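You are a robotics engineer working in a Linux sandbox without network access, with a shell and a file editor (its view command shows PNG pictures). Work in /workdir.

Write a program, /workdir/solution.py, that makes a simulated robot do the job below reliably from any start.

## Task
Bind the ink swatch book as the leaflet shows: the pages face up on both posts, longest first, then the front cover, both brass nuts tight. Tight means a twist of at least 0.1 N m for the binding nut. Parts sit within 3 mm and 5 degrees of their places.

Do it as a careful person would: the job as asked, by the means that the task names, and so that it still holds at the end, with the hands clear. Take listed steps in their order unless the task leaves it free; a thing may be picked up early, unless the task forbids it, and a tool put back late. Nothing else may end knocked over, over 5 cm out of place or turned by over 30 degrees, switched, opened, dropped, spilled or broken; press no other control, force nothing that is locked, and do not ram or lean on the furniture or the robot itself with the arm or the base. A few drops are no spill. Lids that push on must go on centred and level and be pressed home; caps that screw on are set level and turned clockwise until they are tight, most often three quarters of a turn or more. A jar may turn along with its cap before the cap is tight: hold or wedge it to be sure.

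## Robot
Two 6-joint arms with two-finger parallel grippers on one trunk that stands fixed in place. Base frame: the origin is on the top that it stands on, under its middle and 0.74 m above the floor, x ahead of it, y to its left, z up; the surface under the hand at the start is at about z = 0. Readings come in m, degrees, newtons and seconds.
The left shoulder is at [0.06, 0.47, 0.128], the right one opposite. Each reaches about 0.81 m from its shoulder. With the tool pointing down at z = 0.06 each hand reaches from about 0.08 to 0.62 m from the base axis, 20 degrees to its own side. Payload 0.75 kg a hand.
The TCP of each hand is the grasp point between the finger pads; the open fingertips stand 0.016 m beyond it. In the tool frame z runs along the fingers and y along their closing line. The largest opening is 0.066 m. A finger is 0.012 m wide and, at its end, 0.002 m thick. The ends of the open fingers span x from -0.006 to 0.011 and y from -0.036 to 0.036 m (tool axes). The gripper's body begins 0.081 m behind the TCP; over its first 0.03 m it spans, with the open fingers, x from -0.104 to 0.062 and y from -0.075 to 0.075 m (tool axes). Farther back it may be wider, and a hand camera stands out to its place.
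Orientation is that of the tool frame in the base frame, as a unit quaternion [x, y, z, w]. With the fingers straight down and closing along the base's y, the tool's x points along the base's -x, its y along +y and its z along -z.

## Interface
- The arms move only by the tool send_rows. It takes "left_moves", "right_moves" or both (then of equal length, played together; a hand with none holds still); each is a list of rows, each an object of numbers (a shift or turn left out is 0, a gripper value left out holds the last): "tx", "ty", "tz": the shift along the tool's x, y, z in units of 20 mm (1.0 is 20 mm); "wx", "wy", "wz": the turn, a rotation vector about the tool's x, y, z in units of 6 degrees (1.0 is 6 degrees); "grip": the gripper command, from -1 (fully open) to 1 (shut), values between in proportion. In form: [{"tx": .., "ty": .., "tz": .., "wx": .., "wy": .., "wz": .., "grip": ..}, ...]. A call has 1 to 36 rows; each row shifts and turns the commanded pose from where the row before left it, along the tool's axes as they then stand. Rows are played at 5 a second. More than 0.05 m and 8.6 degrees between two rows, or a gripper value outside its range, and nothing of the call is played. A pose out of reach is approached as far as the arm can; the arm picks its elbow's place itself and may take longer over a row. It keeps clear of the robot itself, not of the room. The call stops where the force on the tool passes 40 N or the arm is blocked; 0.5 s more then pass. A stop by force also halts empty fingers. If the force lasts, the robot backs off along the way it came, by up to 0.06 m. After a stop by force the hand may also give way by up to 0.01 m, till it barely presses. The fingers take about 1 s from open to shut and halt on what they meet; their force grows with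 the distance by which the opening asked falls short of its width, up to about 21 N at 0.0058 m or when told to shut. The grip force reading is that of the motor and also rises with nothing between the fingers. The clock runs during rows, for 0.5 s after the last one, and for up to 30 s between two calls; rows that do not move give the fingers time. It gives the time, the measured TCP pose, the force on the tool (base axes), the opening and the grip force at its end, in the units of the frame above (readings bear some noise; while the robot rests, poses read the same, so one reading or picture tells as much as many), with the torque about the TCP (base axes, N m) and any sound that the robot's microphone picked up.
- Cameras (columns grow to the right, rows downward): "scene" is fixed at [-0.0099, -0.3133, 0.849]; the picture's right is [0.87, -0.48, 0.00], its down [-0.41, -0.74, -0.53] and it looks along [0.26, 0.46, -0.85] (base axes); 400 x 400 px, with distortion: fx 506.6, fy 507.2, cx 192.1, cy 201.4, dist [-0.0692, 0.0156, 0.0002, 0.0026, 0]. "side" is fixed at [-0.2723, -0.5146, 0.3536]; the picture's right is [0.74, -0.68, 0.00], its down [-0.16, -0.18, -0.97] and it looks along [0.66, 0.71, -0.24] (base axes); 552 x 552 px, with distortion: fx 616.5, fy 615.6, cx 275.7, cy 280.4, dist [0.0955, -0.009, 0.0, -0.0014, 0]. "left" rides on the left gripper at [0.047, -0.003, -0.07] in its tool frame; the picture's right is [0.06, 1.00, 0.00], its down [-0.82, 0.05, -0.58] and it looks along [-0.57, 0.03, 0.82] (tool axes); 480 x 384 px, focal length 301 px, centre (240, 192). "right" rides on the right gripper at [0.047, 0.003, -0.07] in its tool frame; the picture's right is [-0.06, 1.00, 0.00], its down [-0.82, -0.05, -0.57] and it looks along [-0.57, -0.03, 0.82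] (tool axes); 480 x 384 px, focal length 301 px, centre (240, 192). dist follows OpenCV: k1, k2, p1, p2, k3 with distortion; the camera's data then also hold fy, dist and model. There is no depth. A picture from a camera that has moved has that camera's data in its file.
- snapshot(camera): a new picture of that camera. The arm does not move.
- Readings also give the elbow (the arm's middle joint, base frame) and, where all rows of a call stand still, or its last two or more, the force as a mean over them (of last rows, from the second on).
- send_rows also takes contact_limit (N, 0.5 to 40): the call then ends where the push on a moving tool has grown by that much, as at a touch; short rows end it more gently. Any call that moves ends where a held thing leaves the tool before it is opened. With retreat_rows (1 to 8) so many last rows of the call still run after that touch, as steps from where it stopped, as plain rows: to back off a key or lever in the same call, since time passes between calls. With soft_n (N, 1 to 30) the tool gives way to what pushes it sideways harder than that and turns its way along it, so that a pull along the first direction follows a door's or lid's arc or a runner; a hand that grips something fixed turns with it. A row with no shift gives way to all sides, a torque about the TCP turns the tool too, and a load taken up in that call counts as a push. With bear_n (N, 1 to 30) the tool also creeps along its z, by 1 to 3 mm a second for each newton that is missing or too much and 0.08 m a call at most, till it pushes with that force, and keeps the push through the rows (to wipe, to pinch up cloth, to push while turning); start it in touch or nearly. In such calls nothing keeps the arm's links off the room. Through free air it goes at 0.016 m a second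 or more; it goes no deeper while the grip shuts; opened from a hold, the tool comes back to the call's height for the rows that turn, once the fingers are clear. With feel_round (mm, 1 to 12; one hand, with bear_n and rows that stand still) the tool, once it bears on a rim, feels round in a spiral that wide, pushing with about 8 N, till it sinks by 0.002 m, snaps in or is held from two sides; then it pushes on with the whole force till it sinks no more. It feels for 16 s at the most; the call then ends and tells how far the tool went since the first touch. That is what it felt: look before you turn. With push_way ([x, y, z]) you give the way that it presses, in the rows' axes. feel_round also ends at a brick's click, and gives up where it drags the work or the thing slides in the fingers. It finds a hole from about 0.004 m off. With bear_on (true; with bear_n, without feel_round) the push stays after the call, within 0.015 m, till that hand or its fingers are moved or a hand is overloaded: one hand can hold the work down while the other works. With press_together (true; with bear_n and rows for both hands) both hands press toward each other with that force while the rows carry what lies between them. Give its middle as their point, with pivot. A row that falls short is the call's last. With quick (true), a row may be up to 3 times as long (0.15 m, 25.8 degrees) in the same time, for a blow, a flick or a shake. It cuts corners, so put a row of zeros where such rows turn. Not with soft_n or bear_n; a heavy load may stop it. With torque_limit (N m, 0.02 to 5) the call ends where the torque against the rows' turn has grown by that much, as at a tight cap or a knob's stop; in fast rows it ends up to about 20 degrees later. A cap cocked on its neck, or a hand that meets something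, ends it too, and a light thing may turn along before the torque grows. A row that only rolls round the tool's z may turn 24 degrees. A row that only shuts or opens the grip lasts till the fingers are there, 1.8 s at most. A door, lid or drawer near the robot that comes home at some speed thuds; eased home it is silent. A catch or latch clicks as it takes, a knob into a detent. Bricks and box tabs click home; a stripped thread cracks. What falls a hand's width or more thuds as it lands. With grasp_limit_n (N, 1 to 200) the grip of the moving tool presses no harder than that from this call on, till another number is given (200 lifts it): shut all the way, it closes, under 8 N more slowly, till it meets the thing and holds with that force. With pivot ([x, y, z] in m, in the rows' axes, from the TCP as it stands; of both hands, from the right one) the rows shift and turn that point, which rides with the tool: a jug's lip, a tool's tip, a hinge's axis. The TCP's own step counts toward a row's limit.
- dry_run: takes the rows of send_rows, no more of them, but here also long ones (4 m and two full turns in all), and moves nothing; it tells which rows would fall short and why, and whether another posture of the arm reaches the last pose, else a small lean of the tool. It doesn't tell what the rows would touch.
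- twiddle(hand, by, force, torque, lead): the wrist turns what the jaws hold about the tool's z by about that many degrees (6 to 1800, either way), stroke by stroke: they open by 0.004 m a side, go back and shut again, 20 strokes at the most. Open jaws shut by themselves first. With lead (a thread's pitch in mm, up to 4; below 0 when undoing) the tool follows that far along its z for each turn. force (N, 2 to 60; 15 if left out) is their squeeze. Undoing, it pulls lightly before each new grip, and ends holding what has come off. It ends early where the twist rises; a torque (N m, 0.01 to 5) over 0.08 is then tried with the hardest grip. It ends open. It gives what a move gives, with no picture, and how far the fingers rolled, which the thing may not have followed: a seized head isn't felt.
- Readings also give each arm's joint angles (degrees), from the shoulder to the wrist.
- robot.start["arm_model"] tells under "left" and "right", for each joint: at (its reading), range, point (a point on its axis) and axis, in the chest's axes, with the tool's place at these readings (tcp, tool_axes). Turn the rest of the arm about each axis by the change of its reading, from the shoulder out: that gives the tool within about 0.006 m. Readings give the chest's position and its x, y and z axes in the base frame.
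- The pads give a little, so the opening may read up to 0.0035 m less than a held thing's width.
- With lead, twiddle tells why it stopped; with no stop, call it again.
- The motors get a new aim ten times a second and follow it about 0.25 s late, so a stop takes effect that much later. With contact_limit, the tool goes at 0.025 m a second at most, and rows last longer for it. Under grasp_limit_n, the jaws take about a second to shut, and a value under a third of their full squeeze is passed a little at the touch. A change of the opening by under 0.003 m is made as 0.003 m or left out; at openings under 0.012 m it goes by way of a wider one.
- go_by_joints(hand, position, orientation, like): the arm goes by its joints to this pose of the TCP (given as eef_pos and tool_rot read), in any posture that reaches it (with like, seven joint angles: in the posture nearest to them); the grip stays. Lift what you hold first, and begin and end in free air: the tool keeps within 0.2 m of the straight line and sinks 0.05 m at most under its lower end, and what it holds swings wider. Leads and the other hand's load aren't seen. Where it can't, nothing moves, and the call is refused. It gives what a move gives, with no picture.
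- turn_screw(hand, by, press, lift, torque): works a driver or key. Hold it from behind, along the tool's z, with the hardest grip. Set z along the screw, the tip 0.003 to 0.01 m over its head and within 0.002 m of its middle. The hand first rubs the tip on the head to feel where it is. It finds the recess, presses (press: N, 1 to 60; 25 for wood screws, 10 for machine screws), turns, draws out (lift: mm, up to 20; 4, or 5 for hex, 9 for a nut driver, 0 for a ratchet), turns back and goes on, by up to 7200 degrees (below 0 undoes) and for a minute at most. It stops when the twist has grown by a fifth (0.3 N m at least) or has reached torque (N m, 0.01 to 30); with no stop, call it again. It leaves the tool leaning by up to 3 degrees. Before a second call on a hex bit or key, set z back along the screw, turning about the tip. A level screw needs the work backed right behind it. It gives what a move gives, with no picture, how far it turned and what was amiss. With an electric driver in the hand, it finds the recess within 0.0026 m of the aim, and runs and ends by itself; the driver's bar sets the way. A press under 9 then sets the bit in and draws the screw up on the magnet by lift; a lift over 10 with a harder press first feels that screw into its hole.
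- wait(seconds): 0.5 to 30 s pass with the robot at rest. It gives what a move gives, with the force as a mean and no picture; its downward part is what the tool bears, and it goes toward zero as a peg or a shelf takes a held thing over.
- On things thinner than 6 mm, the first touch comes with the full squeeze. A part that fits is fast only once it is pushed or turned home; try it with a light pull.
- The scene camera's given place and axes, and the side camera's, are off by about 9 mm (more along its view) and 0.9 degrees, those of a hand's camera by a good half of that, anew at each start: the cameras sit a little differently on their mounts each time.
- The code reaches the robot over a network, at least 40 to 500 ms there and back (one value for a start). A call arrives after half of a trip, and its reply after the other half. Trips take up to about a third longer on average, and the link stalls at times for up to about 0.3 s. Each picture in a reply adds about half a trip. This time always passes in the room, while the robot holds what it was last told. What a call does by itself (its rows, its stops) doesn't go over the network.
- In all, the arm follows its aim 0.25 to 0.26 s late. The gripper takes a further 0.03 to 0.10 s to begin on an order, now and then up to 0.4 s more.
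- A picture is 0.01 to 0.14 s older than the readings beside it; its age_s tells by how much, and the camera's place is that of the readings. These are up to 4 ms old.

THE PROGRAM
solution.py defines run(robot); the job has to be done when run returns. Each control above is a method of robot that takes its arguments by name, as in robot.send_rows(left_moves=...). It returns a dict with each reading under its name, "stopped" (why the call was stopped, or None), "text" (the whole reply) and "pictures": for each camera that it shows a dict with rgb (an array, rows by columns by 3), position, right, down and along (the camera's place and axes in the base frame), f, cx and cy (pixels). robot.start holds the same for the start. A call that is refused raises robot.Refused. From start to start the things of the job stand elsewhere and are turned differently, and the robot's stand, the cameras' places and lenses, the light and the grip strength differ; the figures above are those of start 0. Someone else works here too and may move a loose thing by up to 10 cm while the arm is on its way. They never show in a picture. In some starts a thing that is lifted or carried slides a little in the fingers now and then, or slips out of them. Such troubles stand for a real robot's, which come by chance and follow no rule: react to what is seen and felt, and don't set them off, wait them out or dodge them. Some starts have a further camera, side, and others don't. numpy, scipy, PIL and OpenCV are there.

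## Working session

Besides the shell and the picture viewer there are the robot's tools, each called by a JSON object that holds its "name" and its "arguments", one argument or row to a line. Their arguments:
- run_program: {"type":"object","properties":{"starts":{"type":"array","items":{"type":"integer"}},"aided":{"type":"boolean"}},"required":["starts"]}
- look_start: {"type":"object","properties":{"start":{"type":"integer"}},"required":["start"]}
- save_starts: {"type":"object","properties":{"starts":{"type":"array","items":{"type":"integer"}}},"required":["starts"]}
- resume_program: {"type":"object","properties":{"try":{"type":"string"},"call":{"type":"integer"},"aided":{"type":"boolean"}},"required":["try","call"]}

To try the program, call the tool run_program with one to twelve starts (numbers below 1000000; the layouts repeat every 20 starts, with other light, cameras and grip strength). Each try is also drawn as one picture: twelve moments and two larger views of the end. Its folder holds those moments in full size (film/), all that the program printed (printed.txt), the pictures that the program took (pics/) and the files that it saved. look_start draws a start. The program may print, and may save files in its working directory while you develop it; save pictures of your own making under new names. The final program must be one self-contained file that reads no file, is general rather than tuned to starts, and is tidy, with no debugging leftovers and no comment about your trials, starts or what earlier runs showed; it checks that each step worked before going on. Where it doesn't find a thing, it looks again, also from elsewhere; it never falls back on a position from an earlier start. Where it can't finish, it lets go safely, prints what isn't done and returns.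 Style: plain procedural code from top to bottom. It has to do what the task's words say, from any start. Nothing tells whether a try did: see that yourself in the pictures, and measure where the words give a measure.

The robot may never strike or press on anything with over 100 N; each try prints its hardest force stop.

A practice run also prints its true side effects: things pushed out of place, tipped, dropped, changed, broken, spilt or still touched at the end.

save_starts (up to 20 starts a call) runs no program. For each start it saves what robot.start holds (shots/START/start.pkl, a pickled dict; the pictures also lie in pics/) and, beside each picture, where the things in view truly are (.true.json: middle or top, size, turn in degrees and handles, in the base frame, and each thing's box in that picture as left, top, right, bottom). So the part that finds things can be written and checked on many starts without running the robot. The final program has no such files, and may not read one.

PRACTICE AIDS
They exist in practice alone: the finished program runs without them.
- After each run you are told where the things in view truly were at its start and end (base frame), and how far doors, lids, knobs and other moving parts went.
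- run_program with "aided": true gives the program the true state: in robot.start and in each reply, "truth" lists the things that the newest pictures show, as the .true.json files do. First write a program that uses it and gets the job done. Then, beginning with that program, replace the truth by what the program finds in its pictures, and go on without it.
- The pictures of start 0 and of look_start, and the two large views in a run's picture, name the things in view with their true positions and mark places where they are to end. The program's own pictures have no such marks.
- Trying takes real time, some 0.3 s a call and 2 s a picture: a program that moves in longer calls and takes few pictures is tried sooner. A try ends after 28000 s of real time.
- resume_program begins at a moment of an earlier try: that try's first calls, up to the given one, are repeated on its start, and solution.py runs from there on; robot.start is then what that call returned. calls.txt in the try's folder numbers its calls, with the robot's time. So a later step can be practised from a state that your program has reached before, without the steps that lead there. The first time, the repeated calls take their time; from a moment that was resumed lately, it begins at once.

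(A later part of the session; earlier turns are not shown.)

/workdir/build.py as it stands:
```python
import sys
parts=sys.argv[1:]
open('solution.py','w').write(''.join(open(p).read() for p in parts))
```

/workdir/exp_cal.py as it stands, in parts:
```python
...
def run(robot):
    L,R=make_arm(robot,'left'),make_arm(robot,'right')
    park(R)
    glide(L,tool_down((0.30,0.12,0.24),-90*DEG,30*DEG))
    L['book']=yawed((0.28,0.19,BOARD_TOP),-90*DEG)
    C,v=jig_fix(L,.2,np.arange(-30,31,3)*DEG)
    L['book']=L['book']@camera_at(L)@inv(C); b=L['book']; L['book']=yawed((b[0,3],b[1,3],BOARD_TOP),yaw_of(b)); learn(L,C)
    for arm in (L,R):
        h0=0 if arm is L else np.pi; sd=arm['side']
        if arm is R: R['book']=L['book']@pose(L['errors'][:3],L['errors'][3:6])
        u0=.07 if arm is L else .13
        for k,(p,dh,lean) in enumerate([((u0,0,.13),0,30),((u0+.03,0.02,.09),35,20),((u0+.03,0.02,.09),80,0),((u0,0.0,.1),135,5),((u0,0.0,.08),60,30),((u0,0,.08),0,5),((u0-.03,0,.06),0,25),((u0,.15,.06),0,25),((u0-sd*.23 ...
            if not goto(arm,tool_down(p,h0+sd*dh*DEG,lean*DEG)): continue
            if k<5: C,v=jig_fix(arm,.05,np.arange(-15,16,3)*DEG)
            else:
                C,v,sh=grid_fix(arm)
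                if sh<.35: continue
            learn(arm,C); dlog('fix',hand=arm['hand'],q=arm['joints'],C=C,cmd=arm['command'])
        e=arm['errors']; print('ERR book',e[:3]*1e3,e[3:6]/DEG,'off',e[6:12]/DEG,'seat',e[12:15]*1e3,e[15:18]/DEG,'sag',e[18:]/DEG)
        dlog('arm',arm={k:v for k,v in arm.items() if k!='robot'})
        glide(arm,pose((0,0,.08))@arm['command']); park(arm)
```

{"name": "run_program", "arguments": {
  "starts": [0,3,5,15]
}}

```text
start 0: the program ran to its end; ended at 79 s after 52 calls; force stops 0; side effects: none; picture: runs/003_start0/film.png
truly, at the start (base frame, m): purple swatch page middle [0.318, -0.085, 0.017], turned -88.0 degrees; blue swatch page middle [0.22, 0.345, 0.017], turned -93.0 degrees; green swatch page middle [0.416, -0.085, 0.017], turned -89.0 degrees; yellow swatch page middle [0.416, 0.345, 0.017], turned -87.0 degrees; pink swatch page middle [0.22, -0.085, 0.017], turned -92.0 degrees; red swatch page middle [0.318, 0.345, 0.017], turned -91.0 degrees; front cover middle [0.418, 0.13, 0.017], turned -90.0 degrees; binding nut middle [0.343, 0.175, 0.012], turned 90.0 degrees; binding nut middle [0.343, 0.085, 0.012], turned 90.0 degrees; grey project board middle [0.318, 0.13, 0.008], turned -90.0 degrees; back cover middle [0.258, 0.13, 0.023], turned -90.0 degrees; swatch book leaflet middle [0.584, 0.146, 0.133], turned -90.0 degrees
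truly, at the end (base frame, m): purple swatch page middle [0.318, -0.085, 0.017], turned -88.0 degrees; blue swatch page middle [0.22, 0.345, 0.017], turned -93.0 degrees; green swatch page middle [0.416, -0.085, 0.017], turned -89.0 degrees; yellow swatch page middle [0.416, 0.345, 0.017], turned -87.0 degrees; pink swatch page middle [0.22, -0.085, 0.017], turned -92.0 degrees; red swatch page middle [0.318, 0.345, 0.017], turned -91.0 degrees; front cover middle [0.418, 0.13, 0.017], turned -90.0 degrees; binding nut middle [0.343, 0.175, 0.012], turned 90.0 degrees; binding nut middle [0.343, 0.085, 0.012], turned 90.0 degrees; back cover middle [0.258, 0.13, 0.023], turned -90.0 degrees; grey project board middle [0.318, 0.13, 0.008], turned -90.0 degrees; swatch book leaflet middle [0.584, 0.146, 0.133], turned -90.0 degrees
left jigfix [212.     0.7   62.     1.     0.89] miss [-24.1  -28.61   1.06  -3.39  -2.83   2.67]
left jigfix [135.     0.91  62.     1.     0.95] miss [ 0.5   0.34  0.09 -0.06 -0.08  0.09]
unreachable
unreachable
unreachable
unreachable
left gridfix 81 0.62 miss [-0.91 -1.01  0.27 -0.04  0.2  -0.13]
left gridfix 66 0.96 miss [ 0.07  0.96 -0.19  0.22  0.12  0.13]
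left gridfix 44 0.65 miss [ 0.31 -0.15  0.02 -0.23 -0.14 -0.13]
left gridfix 19 0.38 miss [ 0.16 -1.31 -0.6  -0.21  0.11  0.05]
left gridfix 11 0.27 miss [ 1.42  0.39 -0.97  0.26 -0.55  0.02]
unreachable
left gridfix 55 0.62 miss [ 0.    1.36  1.32  0.28 -0.13 -0.13]
unreachable
unreachable
unreachable
left gridfix 60 0.97 miss [ 0.3  -1.01 -0.66 -0.12  0.06  0.08]
ERR book [-23.83  16.78   1.79] [-0.1  -0.29 -1.68] off [ 0.   -0.39  0.4  -3.92  1.15 -0.84] seat [ 3.66 -0.31 -3.12] [-0.19  0.44  0.03] sag [-0.26 -0.11 -0.97  0.88]
right jigfix [118.     0.78  50.     1.     0.59] miss [  1.69  -4.21 -11.36   2.16  -3.14  -0.19]
unreachable
unreachable
unreachable
unreachable
right gridfix 74 0.52 miss [-1.46 -1.14  2.15 -0.19 -0.41 -1.59]
right gridfix 59 1.0 miss [ 0.31  0.5  -0.22 -0.05 -0.05  0.04]
right gridfix 46 0.7 miss [-0.11 -0.47  0.6   0.17 -0.16  0.13]
right gridfix 22 0.48 miss [-0.8   0.34 -0.65  0.44  0.09 -0.24]
right gridfix 15 0.41 miss [ 0.66 -0.22 -0.08 -0.43 -0.09 -0.15]
unreachable
unreachable
unreachable
unreachable
unreachable
right gridfix 66 0.93 miss [-1.03  0.23 -0.25  0.17  0.13  0.16]
ERR book [-1.33 -9.61 -2.66] [0.   0.11 0.26] off [-0.   -0.09 -0.1   4.92 -0.13 -1.34] seat [ 3.39  0.28 -0.66] [-0.65  0.18 -0.05] sag [-0.05  0.07 -0.02 -0.15]

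start 3: the program ran to its end; ended at 90 s after 52 calls; force stops 0; side effects: none; picture: runs/003_start3/film.png
truly, at the start (base frame, m): purple swatch page middle [0.368, -0.035, 0.017], turned -88.0 degrees; blue swatch page middle [0.27, 0.395, 0.017], turned -93.0 degrees; green swatch page middle [0.466, -0.035, 0.017], turned -89.0 degrees; yellow swatch page middle [0.466, 0.395, 0.017], turned -87.0 degrees; pink swatch page middle [0.27, -0.035, 0.017], turned -92.0 degrees; red swatch page middle [0.368, 0.395, 0.017], turned -91.0 degrees; front cover middle [0.468, 0.18, 0.017], turned -90.0 degrees; binding nut middle [0.393, 0.225, 0.012], turned 90.0 degrees; binding nut middle [0.392, 0.145, 0.012], turned 75.0 degrees; back cover middle [0.308, 0.18, 0.023], turned -90.0 degrees; grey project board middle [0.368, 0.18, 0.008], turned -90.0 degrees; swatch book leaflet middle [0.636, 0.18, 0.133], turned -90.0 degrees
truly, at the end (base frame, m): purple swatch page middle [0.368, -0.035, 0.017], turned -88.0 degrees; blue swatch page middle [0.27, 0.395, 0.017], turned -93.0 degrees; green swatch page middle [0.466, -0.035, 0.017], turned -89.0 degrees; yellow swatch page middle [0.466, 0.395, 0.017], turned -87.0 degrees; pink swatch page middle [0.27, -0.035, 0.017], turned -92.0 degrees; red swatch page middle [0.368, 0.395, 0.017], turned -91.0 degrees; front cover middle [0.468, 0.18, 0.017], turned -90.0 degrees; binding nut middle [0.393, 0.225, 0.012], turned 90.0 degrees; binding nut middle [0.392, 0.145, 0.012], turned 75.0 degrees; back cover middle [0.308, 0.18, 0.023], turned -90.0 degrees; grey project board middle [0.368, 0.18, 0.008], turned -90.0 degrees; swatch book leaflet middle [0.636, 0.18, 0.133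], turned -90.0 degrees
left jigfix [146.     0.61  61.     0.98   0.9 ] miss [ 31.59 -72.77  -8.92   1.18   2.65  -6.62]
left jigfix [139.     0.88  61.     0.98   0.94] miss [-8.92 -0.51  1.05 -0.84  0.02  0.23]
left jigfix [96.    0.89 52.    0.96  0.82] miss [-1.5  -0.44 -0.52  0.24  0.04  0.1 ]
unreachable
unreachable
unreachable
left gridfix 65 0.5 miss [-0.01  0.48  0.3   0.42  0.06  0.17]
left gridfix 65 0.96 miss [ 0.04  0.52 -0.17 -0.21  0.03 -0.16]
left gridfix 31 0.52 miss [ 0.14  0.07  0.82  0.31  0.05 -0.08]
left gridfix 13 0.28 miss [-2.4  -1.56  0.88 -0.25  0.67  0.1 ]
left gridfix 8 0.2 miss [ 0.42  0.18  0.78  0.06 -0.34  0.31]
left gridfix 40 0.4 miss [ 1.02 -3.93  0.2  -1.03 -0.47  0.29]
left gridfix 54 0.61 miss [-0.62  1.54 -0.15  0.48  0.35 -0.08]
unreachable
left gridfix 66 0.56 miss [-0.61 -0.67 -0.34 -0.13  0.07 -0.08]
unreachable
left gridfix 53 0.91 miss [ 0.5   0.16 -0.56  0.02 -0.2   0.07]
ERR book [ 11.85 -22.34  -0.48] [ 0.03 -0.11  6.71] off [-0.    0.48 -0.68  0.62 -1.38  6.46] seat [0.91 1.32 1.29] [ 0.7   0.   -0.26] sag [ 0.85 -1.02 -1.82  0.66]
right jigfix [96.    0.71 32.    1.    0.48] miss [10.44  5.42 -5.65 -0.2  -1.77 -0.98]
unreachable
unreachable
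unreachable
unreachable
unreachable
unreachable
unreachable
right gridfix 10 0.24 miss [ 1.2   2.35 -1.33 -0.13 -0.25  0.4 ]
right gridfix 6 0.19 miss [-2.19 -1.73 -1.41  0.01 -0.15  0.38]
unreachable
unreachable
unreachable
unreachable
unreachable
right gridfix 60 0.88 miss [ 0.11 -0.62  0.45 -0.26  0.04  0.12]
ERR book [ -5.24 -13.59  -0.03] [ 0.01 -0.03 -0.41] off [-0.   -0.27 -0.33  1.54  1.62  0.12] seat [ 1.26 -0.28 -0.48] [-0.03 -0.13  0.  ] sag [0.05 0.14 0.59 0.17]

start 5: the program ran to its end; ended at 81 s after 55 calls; force stops 0; side effects: none; picture: runs/003_start5/film.png
truly, at the start (base frame, m): purple swatch page middle [0.318, -0.185, 0.017], turned -88.0 degrees; blue swatch page middle [0.22, 0.245, 0.017], turned -93.0 degrees; green swatch page middle [0.416, -0.185, 0.017], turned -89.0 degrees; yellow swatch page middle [0.416, 0.245, 0.017], turned -87.0 degrees; pink swatch page middle [0.22, -0.185, 0.017], turned -92.0 degrees; red swatch page middle [0.318, 0.245, 0.017], turned -91.0 degrees; front cover middle [0.418, 0.03, 0.017], turned -90.0 degrees; binding nut middle [0.343, 0.075, 0.012], turned 90.0 degrees; binding nut middle [0.356, 0.01, 0.012], turned 154.0 degrees; grey project board middle [0.318, 0.03, 0.008], turned -90.0 degrees; back cover middle [0.258, 0.03, 0.023], turned -90.0 degrees; swatch book leaflet middle [0.586, 0.03, 0.133], turned -90.0 degrees
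truly, at the end (base frame, m): purple swatch page middle [0.318, -0.185, 0.017], turned -88.0 degrees; blue swatch page middle [0.22, 0.245, 0.017], turned -93.0 degrees; green swatch page middle [0.416, -0.185, 0.017], turned -89.0 degrees; yellow swatch page middle [0.416, 0.245, 0.017], turned -87.0 degrees; pink swatch page middle [0.22, -0.185, 0.017], turned -92.0 degrees; red swatch page middle [0.318, 0.245, 0.017], turned -91.0 degrees; front cover middle [0.418, 0.03, 0.017], turned -90.0 degrees; binding nut middle [0.343, 0.075, 0.012], turned 90.0 degrees; binding nut middle [0.356, 0.01, 0.012], turned 154.0 degrees; back cover middle [0.258, 0.03, 0.023], turned -90.0 degrees; grey project board middle [0.318, 0.03, 0.008], turned -90.0 degrees
left jigfix [185.     0.62  60.     1.     0.66] miss [-30.6   77.37  -0.99   1.27   1.89  -2.91]
left jigfix [145.     0.89  62.     1.     0.96] miss [ 4.2   0.56 -1.45  0.11 -0.07  0.18]
unreachable
unreachable
unreachable
unreachable
left gridfix 77 0.61 miss [ 0.61 -1.05  0.24  0.21  0.21  0.33]
left gridfix 64 0.94 miss [-0.79  0.56 -0.3   0.05  0.11 -0.03]
left gridfix 42 0.63 miss [ 1.07 -0.65  0.16 -0.11 -0.3  -0.18]
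left gridfix 19 0.4 miss [-1.27 -1.69 -0.31 -0.37  0.28  0.07]
left gridfix 9 0.23 miss [ 1.58 -0.83 -0.97 -0.09 -0.54 -0.03]
unreachable
left gridfix 57 0.62 miss [ 0.25  2.29  1.26  0.23 -0.16  0.11]
unreachable
unreachable
unreachable
left gridfix 62 0.98 miss [ 0.49 -1.02 -0.66 -0.12 -0.03 -0.05]
ERR book [10.78 -1.27  2.26] [0.31 0.02 2.86] off [-0.   -0.38 -0.21  0.92 -1.04  2.91] seat [ 1.89 -2.42 -2.72] [-0.25 -0.55 -0.12] sag [ 0.14 -0.18 -1.04  0.8 ]
right jigfix [82.    0.64 31.    1.    0.47] miss [ 2.62  5.21 -1.01  0.03  1.53  1.54]
unreachable
unreachable
unreachable
unreachable
right gridfix 76 0.5 miss [-0.72  0.1  -3.16 -0.07  0.95  0.69]
right gridfix 55 0.98 miss [ 0.34 -0.29  0.82 -0.09 -0.02 -0.  ]
right gridfix 40 0.66 miss [-0.56  0.28 -0.54  0.25  0.24  0.17]
right gridfix 17 0.47 miss [ 1.48 -0.31 -0.43 -0.28  0.03 -0.13]
right gridfix 14 0.45 miss [ 0.83  0.47 -0.34  0.05 -0.21 -0.01]
unreachable
right gridfix 55 0.74 miss [-1.25 -1.33  1.81 -0.64  0.21 -0.05]
unreachable
unreachable
unreachable
right gridfix 55 0.9 miss [ 0.27  1.09 -0.26  0.56 -0.01  0.08]
ERR book [ 2.22  1.39 -0.37] [-0.18 -0.09 -0.4 ] off [ 0.   -0.64  0.31 -2.01 -1.04  2.13] seat [-4.32  0.26 -3.5 ] [-0.48 -0.22  0.09] sag [-0.62 -0.25 -0.8  -0.58]

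start 15: the program ran to its end; ended at 90 s after 52 calls; force stops 0; side effects: none; picture: runs/003_start15/film.png
truly, at the start (base frame, m): purple swatch page middle [0.368, -0.135, 0.017], turned -88.0 degrees; blue swatch page middle [0.27, 0.295, 0.017], turned -93.0 degrees; green swatch page middle [0.466, -0.135, 0.017], turned -89.0 degrees; yellow swatch page middle [0.466, 0.295, 0.017], turned -87.0 degrees; pink swatch page middle [0.27, -0.135, 0.017], turned -92.0 degrees; red swatch page middle [0.368, 0.295, 0.017], turned -91.0 degrees; front cover middle [0.468, 0.08, 0.017], turned -90.0 degrees; binding nut middle [0.393, 0.125, 0.012], turned 90.0 degrees; binding nut middle [0.393, 0.035, 0.012], turned 90.0 degrees; back cover middle [0.308, 0.08, 0.023], turned -90.0 degrees; grey project board middle [0.368, 0.08, 0.008], turned -90.0 degrees; swatch book leaflet middle [0.636, 0.08, 0.133], turned -90.0 degrees
truly, at the end (base frame, m): purple swatch page middle [0.368, -0.135, 0.017], turned -88.0 degrees; blue swatch page middle [0.27, 0.295, 0.017], turned -93.0 degrees; green swatch page middle [0.466, -0.135, 0.017], turned -89.0 degrees; yellow swatch page middle [0.466, 0.295, 0.017], turned -87.0 degrees; pink swatch page middle [0.27, -0.135, 0.017], turned -92.0 degrees; red swatch page middle [0.368, 0.295, 0.017], turned -91.0 degrees; front cover middle [0.468, 0.08, 0.017], turned -90.0 degrees; binding nut middle [0.393, 0.125, 0.012], turned 90.0 degrees; binding nut middle [0.393, 0.035, 0.012], turned 90.0 degrees; back cover middle [0.308, 0.08, 0.023], turned -90.0 degrees; grey project board middle [0.368, 0.08, 0.008], turned -90.0 degrees
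left jigfix [167.     0.67  62.     1.     0.83] miss [36.13 25.06 11.12  1.14 -0.75 -1.78]
left jigfix [148.     0.93  62.     1.     0.94] miss [ 0.46 -2.   -0.52 -0.02  0.09  0.42]
unreachable
unreachable
unreachable
unreachable
left gridfix 70 0.55 miss [-0.72  1.86  1.26  0.22  0.01 -0.31]
left gridfix 56 0.97 miss [ 0.11 -0.05 -0.14 -0.09  0.08  0.08]
left gridfix 31 0.53 miss [ 0.73 -0.67  0.   -0.1  -0.22 -0.13]
left gridfix 16 0.34 miss [-1.45 -0.39  0.08 -0.04  0.57  0.02]
left gridfix 11 0.27 miss [ 0.7  -0.21  0.03  0.06 -0.47  0.09]
unreachable
left gridfix 47 0.58 miss [-0.25  1.59 -0.29  0.51  0.22  0.13]
unreachable
unreachable
unreachable
left gridfix 50 0.96 miss [ 0.57 -0.88 -0.83 -0.2  -0.24 -0.01]
ERR book [ 7.98 10.19  2.09] [ 0.13 -0.22  2.2 ] off [ 0.    0.2  -0.29 -1.16 -1.95  1.93] seat [-2.26  0.69  7.77] [-0.32  0.64 -0.08] sag [ 0.59 -0.34 -0.52  0.68]
right jigfix [96.   0.7 33.   1.   0.5] miss [16.    0.2   4.2  -0.28  1.83 -2.55]
unreachable
unreachable
unreachable
unreachable
right gridfix 77 0.52 miss [ 0.04  3.57 -0.25 -0.22 -0.5  -0.61]
right gridfix 51 1.0 miss [-0.13 -0.41 -0.12 -0.08  0.12  0.27]
right gridfix 42 0.72 miss [-0.41  0.05  0.29  0.05  0.18  0.02]
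right gridfix 18 0.53 miss [-0.09 -0.28 -0.13 -0.21 -0.01 -0.11]
right gridfix 13 0.43 miss [ 0.08  0.19 -0.12  0.28 -0.07 -0.07]
unreachable
unreachable
unreachable
unreachable
unreachable
right gridfix 62 0.91 miss [ 0.13  0.02 -0.32 -0.13  0.02  0.01]
ERR book [  0.02 -15.94   0.73] [ 0.21  0.11 -0.53] off [-0.   -0.31 -0.4  -0.08  0.41 -2.49] seat [-5.79  0.23  5.13] [-0.51 -0.26 -0.1 ] sag [-0.19 -0.18 -1.35  0.27]
```

```bash
cd /workdir; sed -i 's/h0+sd\*dh\*DEG/h0-sd*dh*DEG/' exp_cal.py
cat > src/dev.py <<'EOF'
import pickle as _pickle, traceback as _tb, builtins as _b
LOG=[]
_TXT=[]
def dprint(*a):
    _TXT.append('[%d] '%sum(e['kind']=='call' for e in LOG)+' '.join(str(x) for x in a))
class _Proxy:
    def __init__(s,r): s.r=r; s.start=r.start; s.Refused=r.Refused
    def __getattr__(s,n):
        f=getattr(s.r,n)
        def g(**k):
            r=f(**k); LOG.append(dict(kind='call',name=n,args=k,r=r)); return r
        return g
def dlog(kind,**k): LOG.append(dict(kind=kind,**k))
def print(*a):
    dprint('PRINT',*a); _b.print(*a)
_run=run
def run(robot):
    np.set_printoptions(precision=2,suppress=True,linewidth=200)
    LOG.append(dict(kind='start',r=robot.start))
    try: _run(_Proxy(robot))
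    except Exception: print(_tb.format_exc())
    finally:
        _pickle.dump(LOG,open('log.pkl','wb')); open('dev.txt','w').write('\n'.join(_TXT)+'\n')
EOF
sed -i 's/print(/dprint(/' exp_cal.py
python3 build.py src/a_base.py src/b_vision.py src/c_arm.py exp_cal.py src/dev.py; python3 -c "import solution"; head -20 runs/003_start0/calls.txt | cut -c1-200; df -h /workdir | tail -1; du -sh runs/003_start0
```

```text
1 4.3 s send_rows
2 8.6 s send_rows
3 8.8 s snapshot
4 10.9 s send_rows
5 11.8 s send_rows
6 12.0 s snapshot
7 14.0 s send_rows
8 14.9 s send_rows
9 15.2 s snapshot
10 16.9 s send_rows
11 17.9 s send_rows
12 18.1 s snapshot
13 20.5 s send_rows
14 21.6 s send_rows
15 21.8 s snapshot
16 24.8 s send_rows
17 25.7 s send_rows
18 25.9 s snapshot
19 28.8 s send_rows
20 29.7 s send_rows
/dev/vda        252G  1.6G   80G   2% /
19M	runs/003_start0
```

{"name": "run_program", "arguments": {
  "starts": [0,5,15]
}}

```text
start 0: the program ran to its end; ended at 143 s after 88 calls; force stops 0; side effects: none; picture: runs/004_start0/film.png
truly, at the start (base frame, m): purple swatch page middle [0.318, -0.085, 0.017], turned -88.0 degrees; blue swatch page middle [0.22, 0.345, 0.017], turned -93.0 degrees; green swatch page middle [0.416, -0.085, 0.017], turned -89.0 degrees; yellow swatch page middle [0.416, 0.345, 0.017], turned -87.0 degrees; pink swatch page middle [0.22, -0.085, 0.017], turned -92.0 degrees; red swatch page middle [0.318, 0.345, 0.017], turned -91.0 degrees; front cover middle [0.418, 0.13, 0.017], turned -90.0 degrees; binding nut middle [0.343, 0.175, 0.012], turned 90.0 degrees; binding nut middle [0.343, 0.085, 0.012], turned 90.0 degrees; grey project board middle [0.318, 0.13, 0.008], turned -90.0 degrees; back cover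 middle [0.258, 0.13, 0.023], turned -90.0 degrees; swatch book leaflet middle [0.584, 0.146, 0.133], turned -90.0 degrees
truly, at the end (base frame, m): purple swatch page middle [0.318, -0.085, 0.017], turned -88.0 degrees; blue swatch page middle [0.22, 0.345, 0.017], turned -93.0 degrees; green swatch page middle [0.416, -0.085, 0.017], turned -89.0 degrees; yellow swatch page middle [0.416, 0.345, 0.017], turned -87.0 degrees; pink swatch page middle [0.22, -0.085, 0.017], turned -92.0 degrees; red swatch page middle [0.318, 0.345, 0.017], turned -91.0 degrees; front cover middle [0.418, 0.13, 0.017], turned -90.0 degrees; binding nut middle [0.343, 0.175, 0.012], turned 90.0 degrees; binding nut middle [0.343, 0.085, 0.012], turned 90.0 degrees; back cover middle [0.258, 0.13, 0.023], turned -90.0 degrees; grey project board middle [0.318, 0.13, 0.008], turned -90.0 degrees; swatch book leaflet middle [0.584, 0.146, 0.133], turned -90.0 degrees

start 5: the program ran to its end; ended at 169 s after 103 calls; force stops 0; side effects: none; picture: runs/004_start5/film.png
truly, at the start (base frame, m): purple swatch page middle [0.318, -0.185, 0.017], turned -88.0 degrees; blue swatch page middle [0.22, 0.245, 0.017], turned -93.0 degrees; green swatch page middle [0.416, -0.185, 0.017], turned -89.0 degrees; yellow swatch page middle [0.416, 0.245, 0.017], turned -87.0 degrees; pink swatch page middle [0.22, -0.185, 0.017], turned -92.0 degrees; red swatch page middle [0.318, 0.245, 0.017], turned -91.0 degrees; front cover middle [0.418, 0.03, 0.017], turned -90.0 degrees; binding nut middle [0.343, 0.075, 0.012], turned 90.0 degrees; binding nut middle [0.356, 0.01, 0.012], turned 154.0 degrees; grey project board middle [0.318, 0.03, 0.008],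 turned -90.0 degrees; back cover middle [0.258, 0.03, 0.023], turned -90.0 degrees; swatch book leaflet middle [0.586, 0.03, 0.133], turned -90.0 degrees
truly, at the end (base frame, m): purple swatch page middle [0.318, -0.185, 0.017], turned -88.0 degrees; blue swatch page middle [0.22, 0.245, 0.017], turned -93.0 degrees; green swatch page middle [0.416, -0.185, 0.017], turned -89.0 degrees; yellow swatch page middle [0.416, 0.245, 0.017], turned -87.0 degrees; pink swatch page middle [0.22, -0.185, 0.017], turned -92.0 degrees; red swatch page middle [0.318, 0.245, 0.017], turned -91.0 degrees; front cover middle [0.418, 0.03, 0.017], turned -90.0 degrees; binding nut middle [0.343, 0.075, 0.012], turned 90.0 degrees; binding nut middle [0.356, 0.01, 0.012], turned 154.0 degrees; back cover middle [0.258, 0.03, 0.023], turned -90.0 degrees; grey project board middle [0.318, 0.03, 0.008], turned -90.0 degrees

start 15: the program ran to its end; ended at 165 s after 88 calls; force stops 0; side effects: none; picture: runs/004_start15/film.png
truly, at the start (base frame, m): purple swatch page middle [0.368, -0.135, 0.017], turned -88.0 degrees; blue swatch page middle [0.27, 0.295, 0.017], turned -93.0 degrees; green swatch page middle [0.466, -0.135, 0.017], turned -89.0 degrees; yellow swatch page middle [0.466, 0.295, 0.017], turned -87.0 degrees; pink swatch page middle [0.27, -0.135, 0.017], turned -92.0 degrees; red swatch page middle [0.368, 0.295, 0.017], turned -91.0 degrees; front cover middle [0.468, 0.08, 0.017], turned -90.0 degrees; binding nut middle [0.393, 0.125, 0.012], turned 90.0 degrees; binding nut middle [0.393, 0.035, 0.012], turned 90.0 degrees; back cover middle [0.308, 0.08, 0.023], turned -90.0 degrees; grey project board middle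 [0.368, 0.08, 0.008], turned -90.0 degrees; swatch book leaflet middle [0.636, 0.08, 0.133], turned -90.0 degrees
truly, at the end (base frame, m): purple swatch page middle [0.368, -0.135, 0.017], turned -88.0 degrees; blue swatch page middle [0.27, 0.295, 0.017], turned -93.0 degrees; green swatch page middle [0.466, -0.135, 0.017], turned -89.0 degrees; yellow swatch page middle [0.466, 0.295, 0.017], turned -87.0 degrees; pink swatch page middle [0.27, -0.135, 0.017], turned -92.0 degrees; red swatch page middle [0.368, 0.295, 0.017], turned -91.0 degrees; front cover middle [0.468, 0.08, 0.017], turned -90.0 degrees; binding nut middle [0.393, 0.125, 0.012], turned 90.0 degrees; binding nut middle [0.393, 0.035, 0.012], turned 90.0 degrees; back cover middle [0.308, 0.08, 0.023], turned -90.0 degrees; grey project board middle [0.368, 0.08, 0.008], turned -90.0 degrees
```

```bash
cd /workdir && ls runs && cat runs/004_start0/dev.txt
```

```text
002_start0
003_start0
003_start15
003_start3
003_start5
004_start0
004_start15
004_start5
[3] left jigfix [219.     0.71  62.     1.     0.9 ] miss [-24.76 -29.02   0.99  -3.52  -2.62   2.64]
[6] left jigfix [133.     0.89  62.     1.     0.95] miss [ 1.08  1.11  0.16  0.2  -0.25  0.  ]
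[9] left jigfix [95.    0.92 34.    0.97  0.6 ] miss [ 0.3  -3.12 -0.31 -0.11  0.27  0.13]
[12] left jigfix [79.    0.69 31.    1.    0.52] miss [ 0.48 -1.   -0.46  0.    0.12 -0.04]
[15] left jigfix [97.    0.68 22.    0.96  0.41] miss [-0.52  0.05  0.48  0.31  0.15  0.03]
[18] left jigfix [79.    0.96 35.    1.    0.55] miss [-0.06  0.02 -0.6  -0.24 -0.23  0.02]
[21] left gridfix 81 0.65 miss [-0.29  0.02  0.07  0.11  0.09 -0.13]
[24] left gridfix 70 0.97 miss [-0.06  0.09 -0.06  0.09 -0.05 -0.  ]
[27] left gridfix 42 0.67 miss [ 0.89  0.23 -0.29  0.09 -0.27 -0.04]
[30] left gridfix 19 0.39 miss [-1.07 -1.38 -0.36 -0.24  0.26  0.06]
[33] left gridfix 9 0.22 miss [ 1.51 -0.87 -0.65 -0.18 -0.73  0.03]
[36] left gridfix 42 0.43 miss [-0.78  0.72 -0.09  0.01  0.11 -0.04]
[39] left gridfix 57 0.64 miss [ 0.3   1.36  1.37  0.33 -0.07  0.02]
[42] left gridfix 42 0.64 miss [ 0.94 -0.91 -0.5  -0.1  -0.02 -0.06]
[45] left gridfix 62 0.65 miss [-0.79 -0.43  0.24 -0.26  0.19  0.17]
[48] left gridfix 58 0.61 miss [ 1.19 -0.09 -0.25  0.09 -0.43 -0.16]
[51] left gridfix 64 0.96 miss [-0.33 -0.22 -0.13  0.    0.14  0.18]
[51] ERR book [-23.38  21.96   1.  ] [-0.06 -0.34 -1.7 ] off [ 0.   -0.2   0.34 -3.86  1.01 -0.93] seat [ 3.73 -5.76 -2.51] [-0.26  0.49  0.04] sag [ 0.09 -0.38 -1.38  0.07]
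[56] right jigfix [121.     0.82  49.     1.     0.59] miss [  7.11  -3.92 -11.03   2.29  -3.11  -0.14]
[59] right jigfix [82.    0.75 31.    1.    0.48] miss [-4.    1.78 -0.4   1.17  0.23 -0.42]
[62] right jigfix [83.    0.75 20.    1.    0.34] miss [ 1.03 -0.1  -0.5   0.33 -0.15 -0.24]
[62] unreachable
[65] right jigfix [73.    0.95 38.    1.    0.67] miss [ 0.37 -0.85  0.13 -0.22 -0.51  0.09]
[68] right gridfix 77 0.53 miss [-0.33  0.14  0.21 -0.01  0.1   0.04]
[71] right gridfix 53 0.98 miss [ 0.46  0.32 -0.18 -0.07 -0.02 -0.03]
[74] right gridfix 48 0.7 miss [-0.17 -0.33  0.7   0.06 -0.17  0.15]
[77] right gridfix 21 0.46 miss [ 1.   -0.01 -1.01  0.32  0.11 -0.06]
[80] right gridfix 15 0.41 miss [ 1.21  0.19 -0.17 -0.26 -0.36 -0.33]
[83] right gridfix 40 0.48 miss [ 2.31  0.27 -0.07  0.14 -0.26 -0.24]
[83] unreachable
[83] unreachable
[83] unreachable
[83] unreachable
[86] right gridfix 63 0.91 miss [-2.5  -0.18 -0.07 -0.17  0.66  0.22]
[86] ERR book [ -1.84 -15.5   -3.37] [-0.05  0.2   0.11] off [-0.    0.24 -0.3   4.74 -0.14 -1.04] seat [ 2.42 -1.31  0.21] [-0.56  0.34 -0.04] sag [ 0.3  -0.05 -0.91 -0.15]
```

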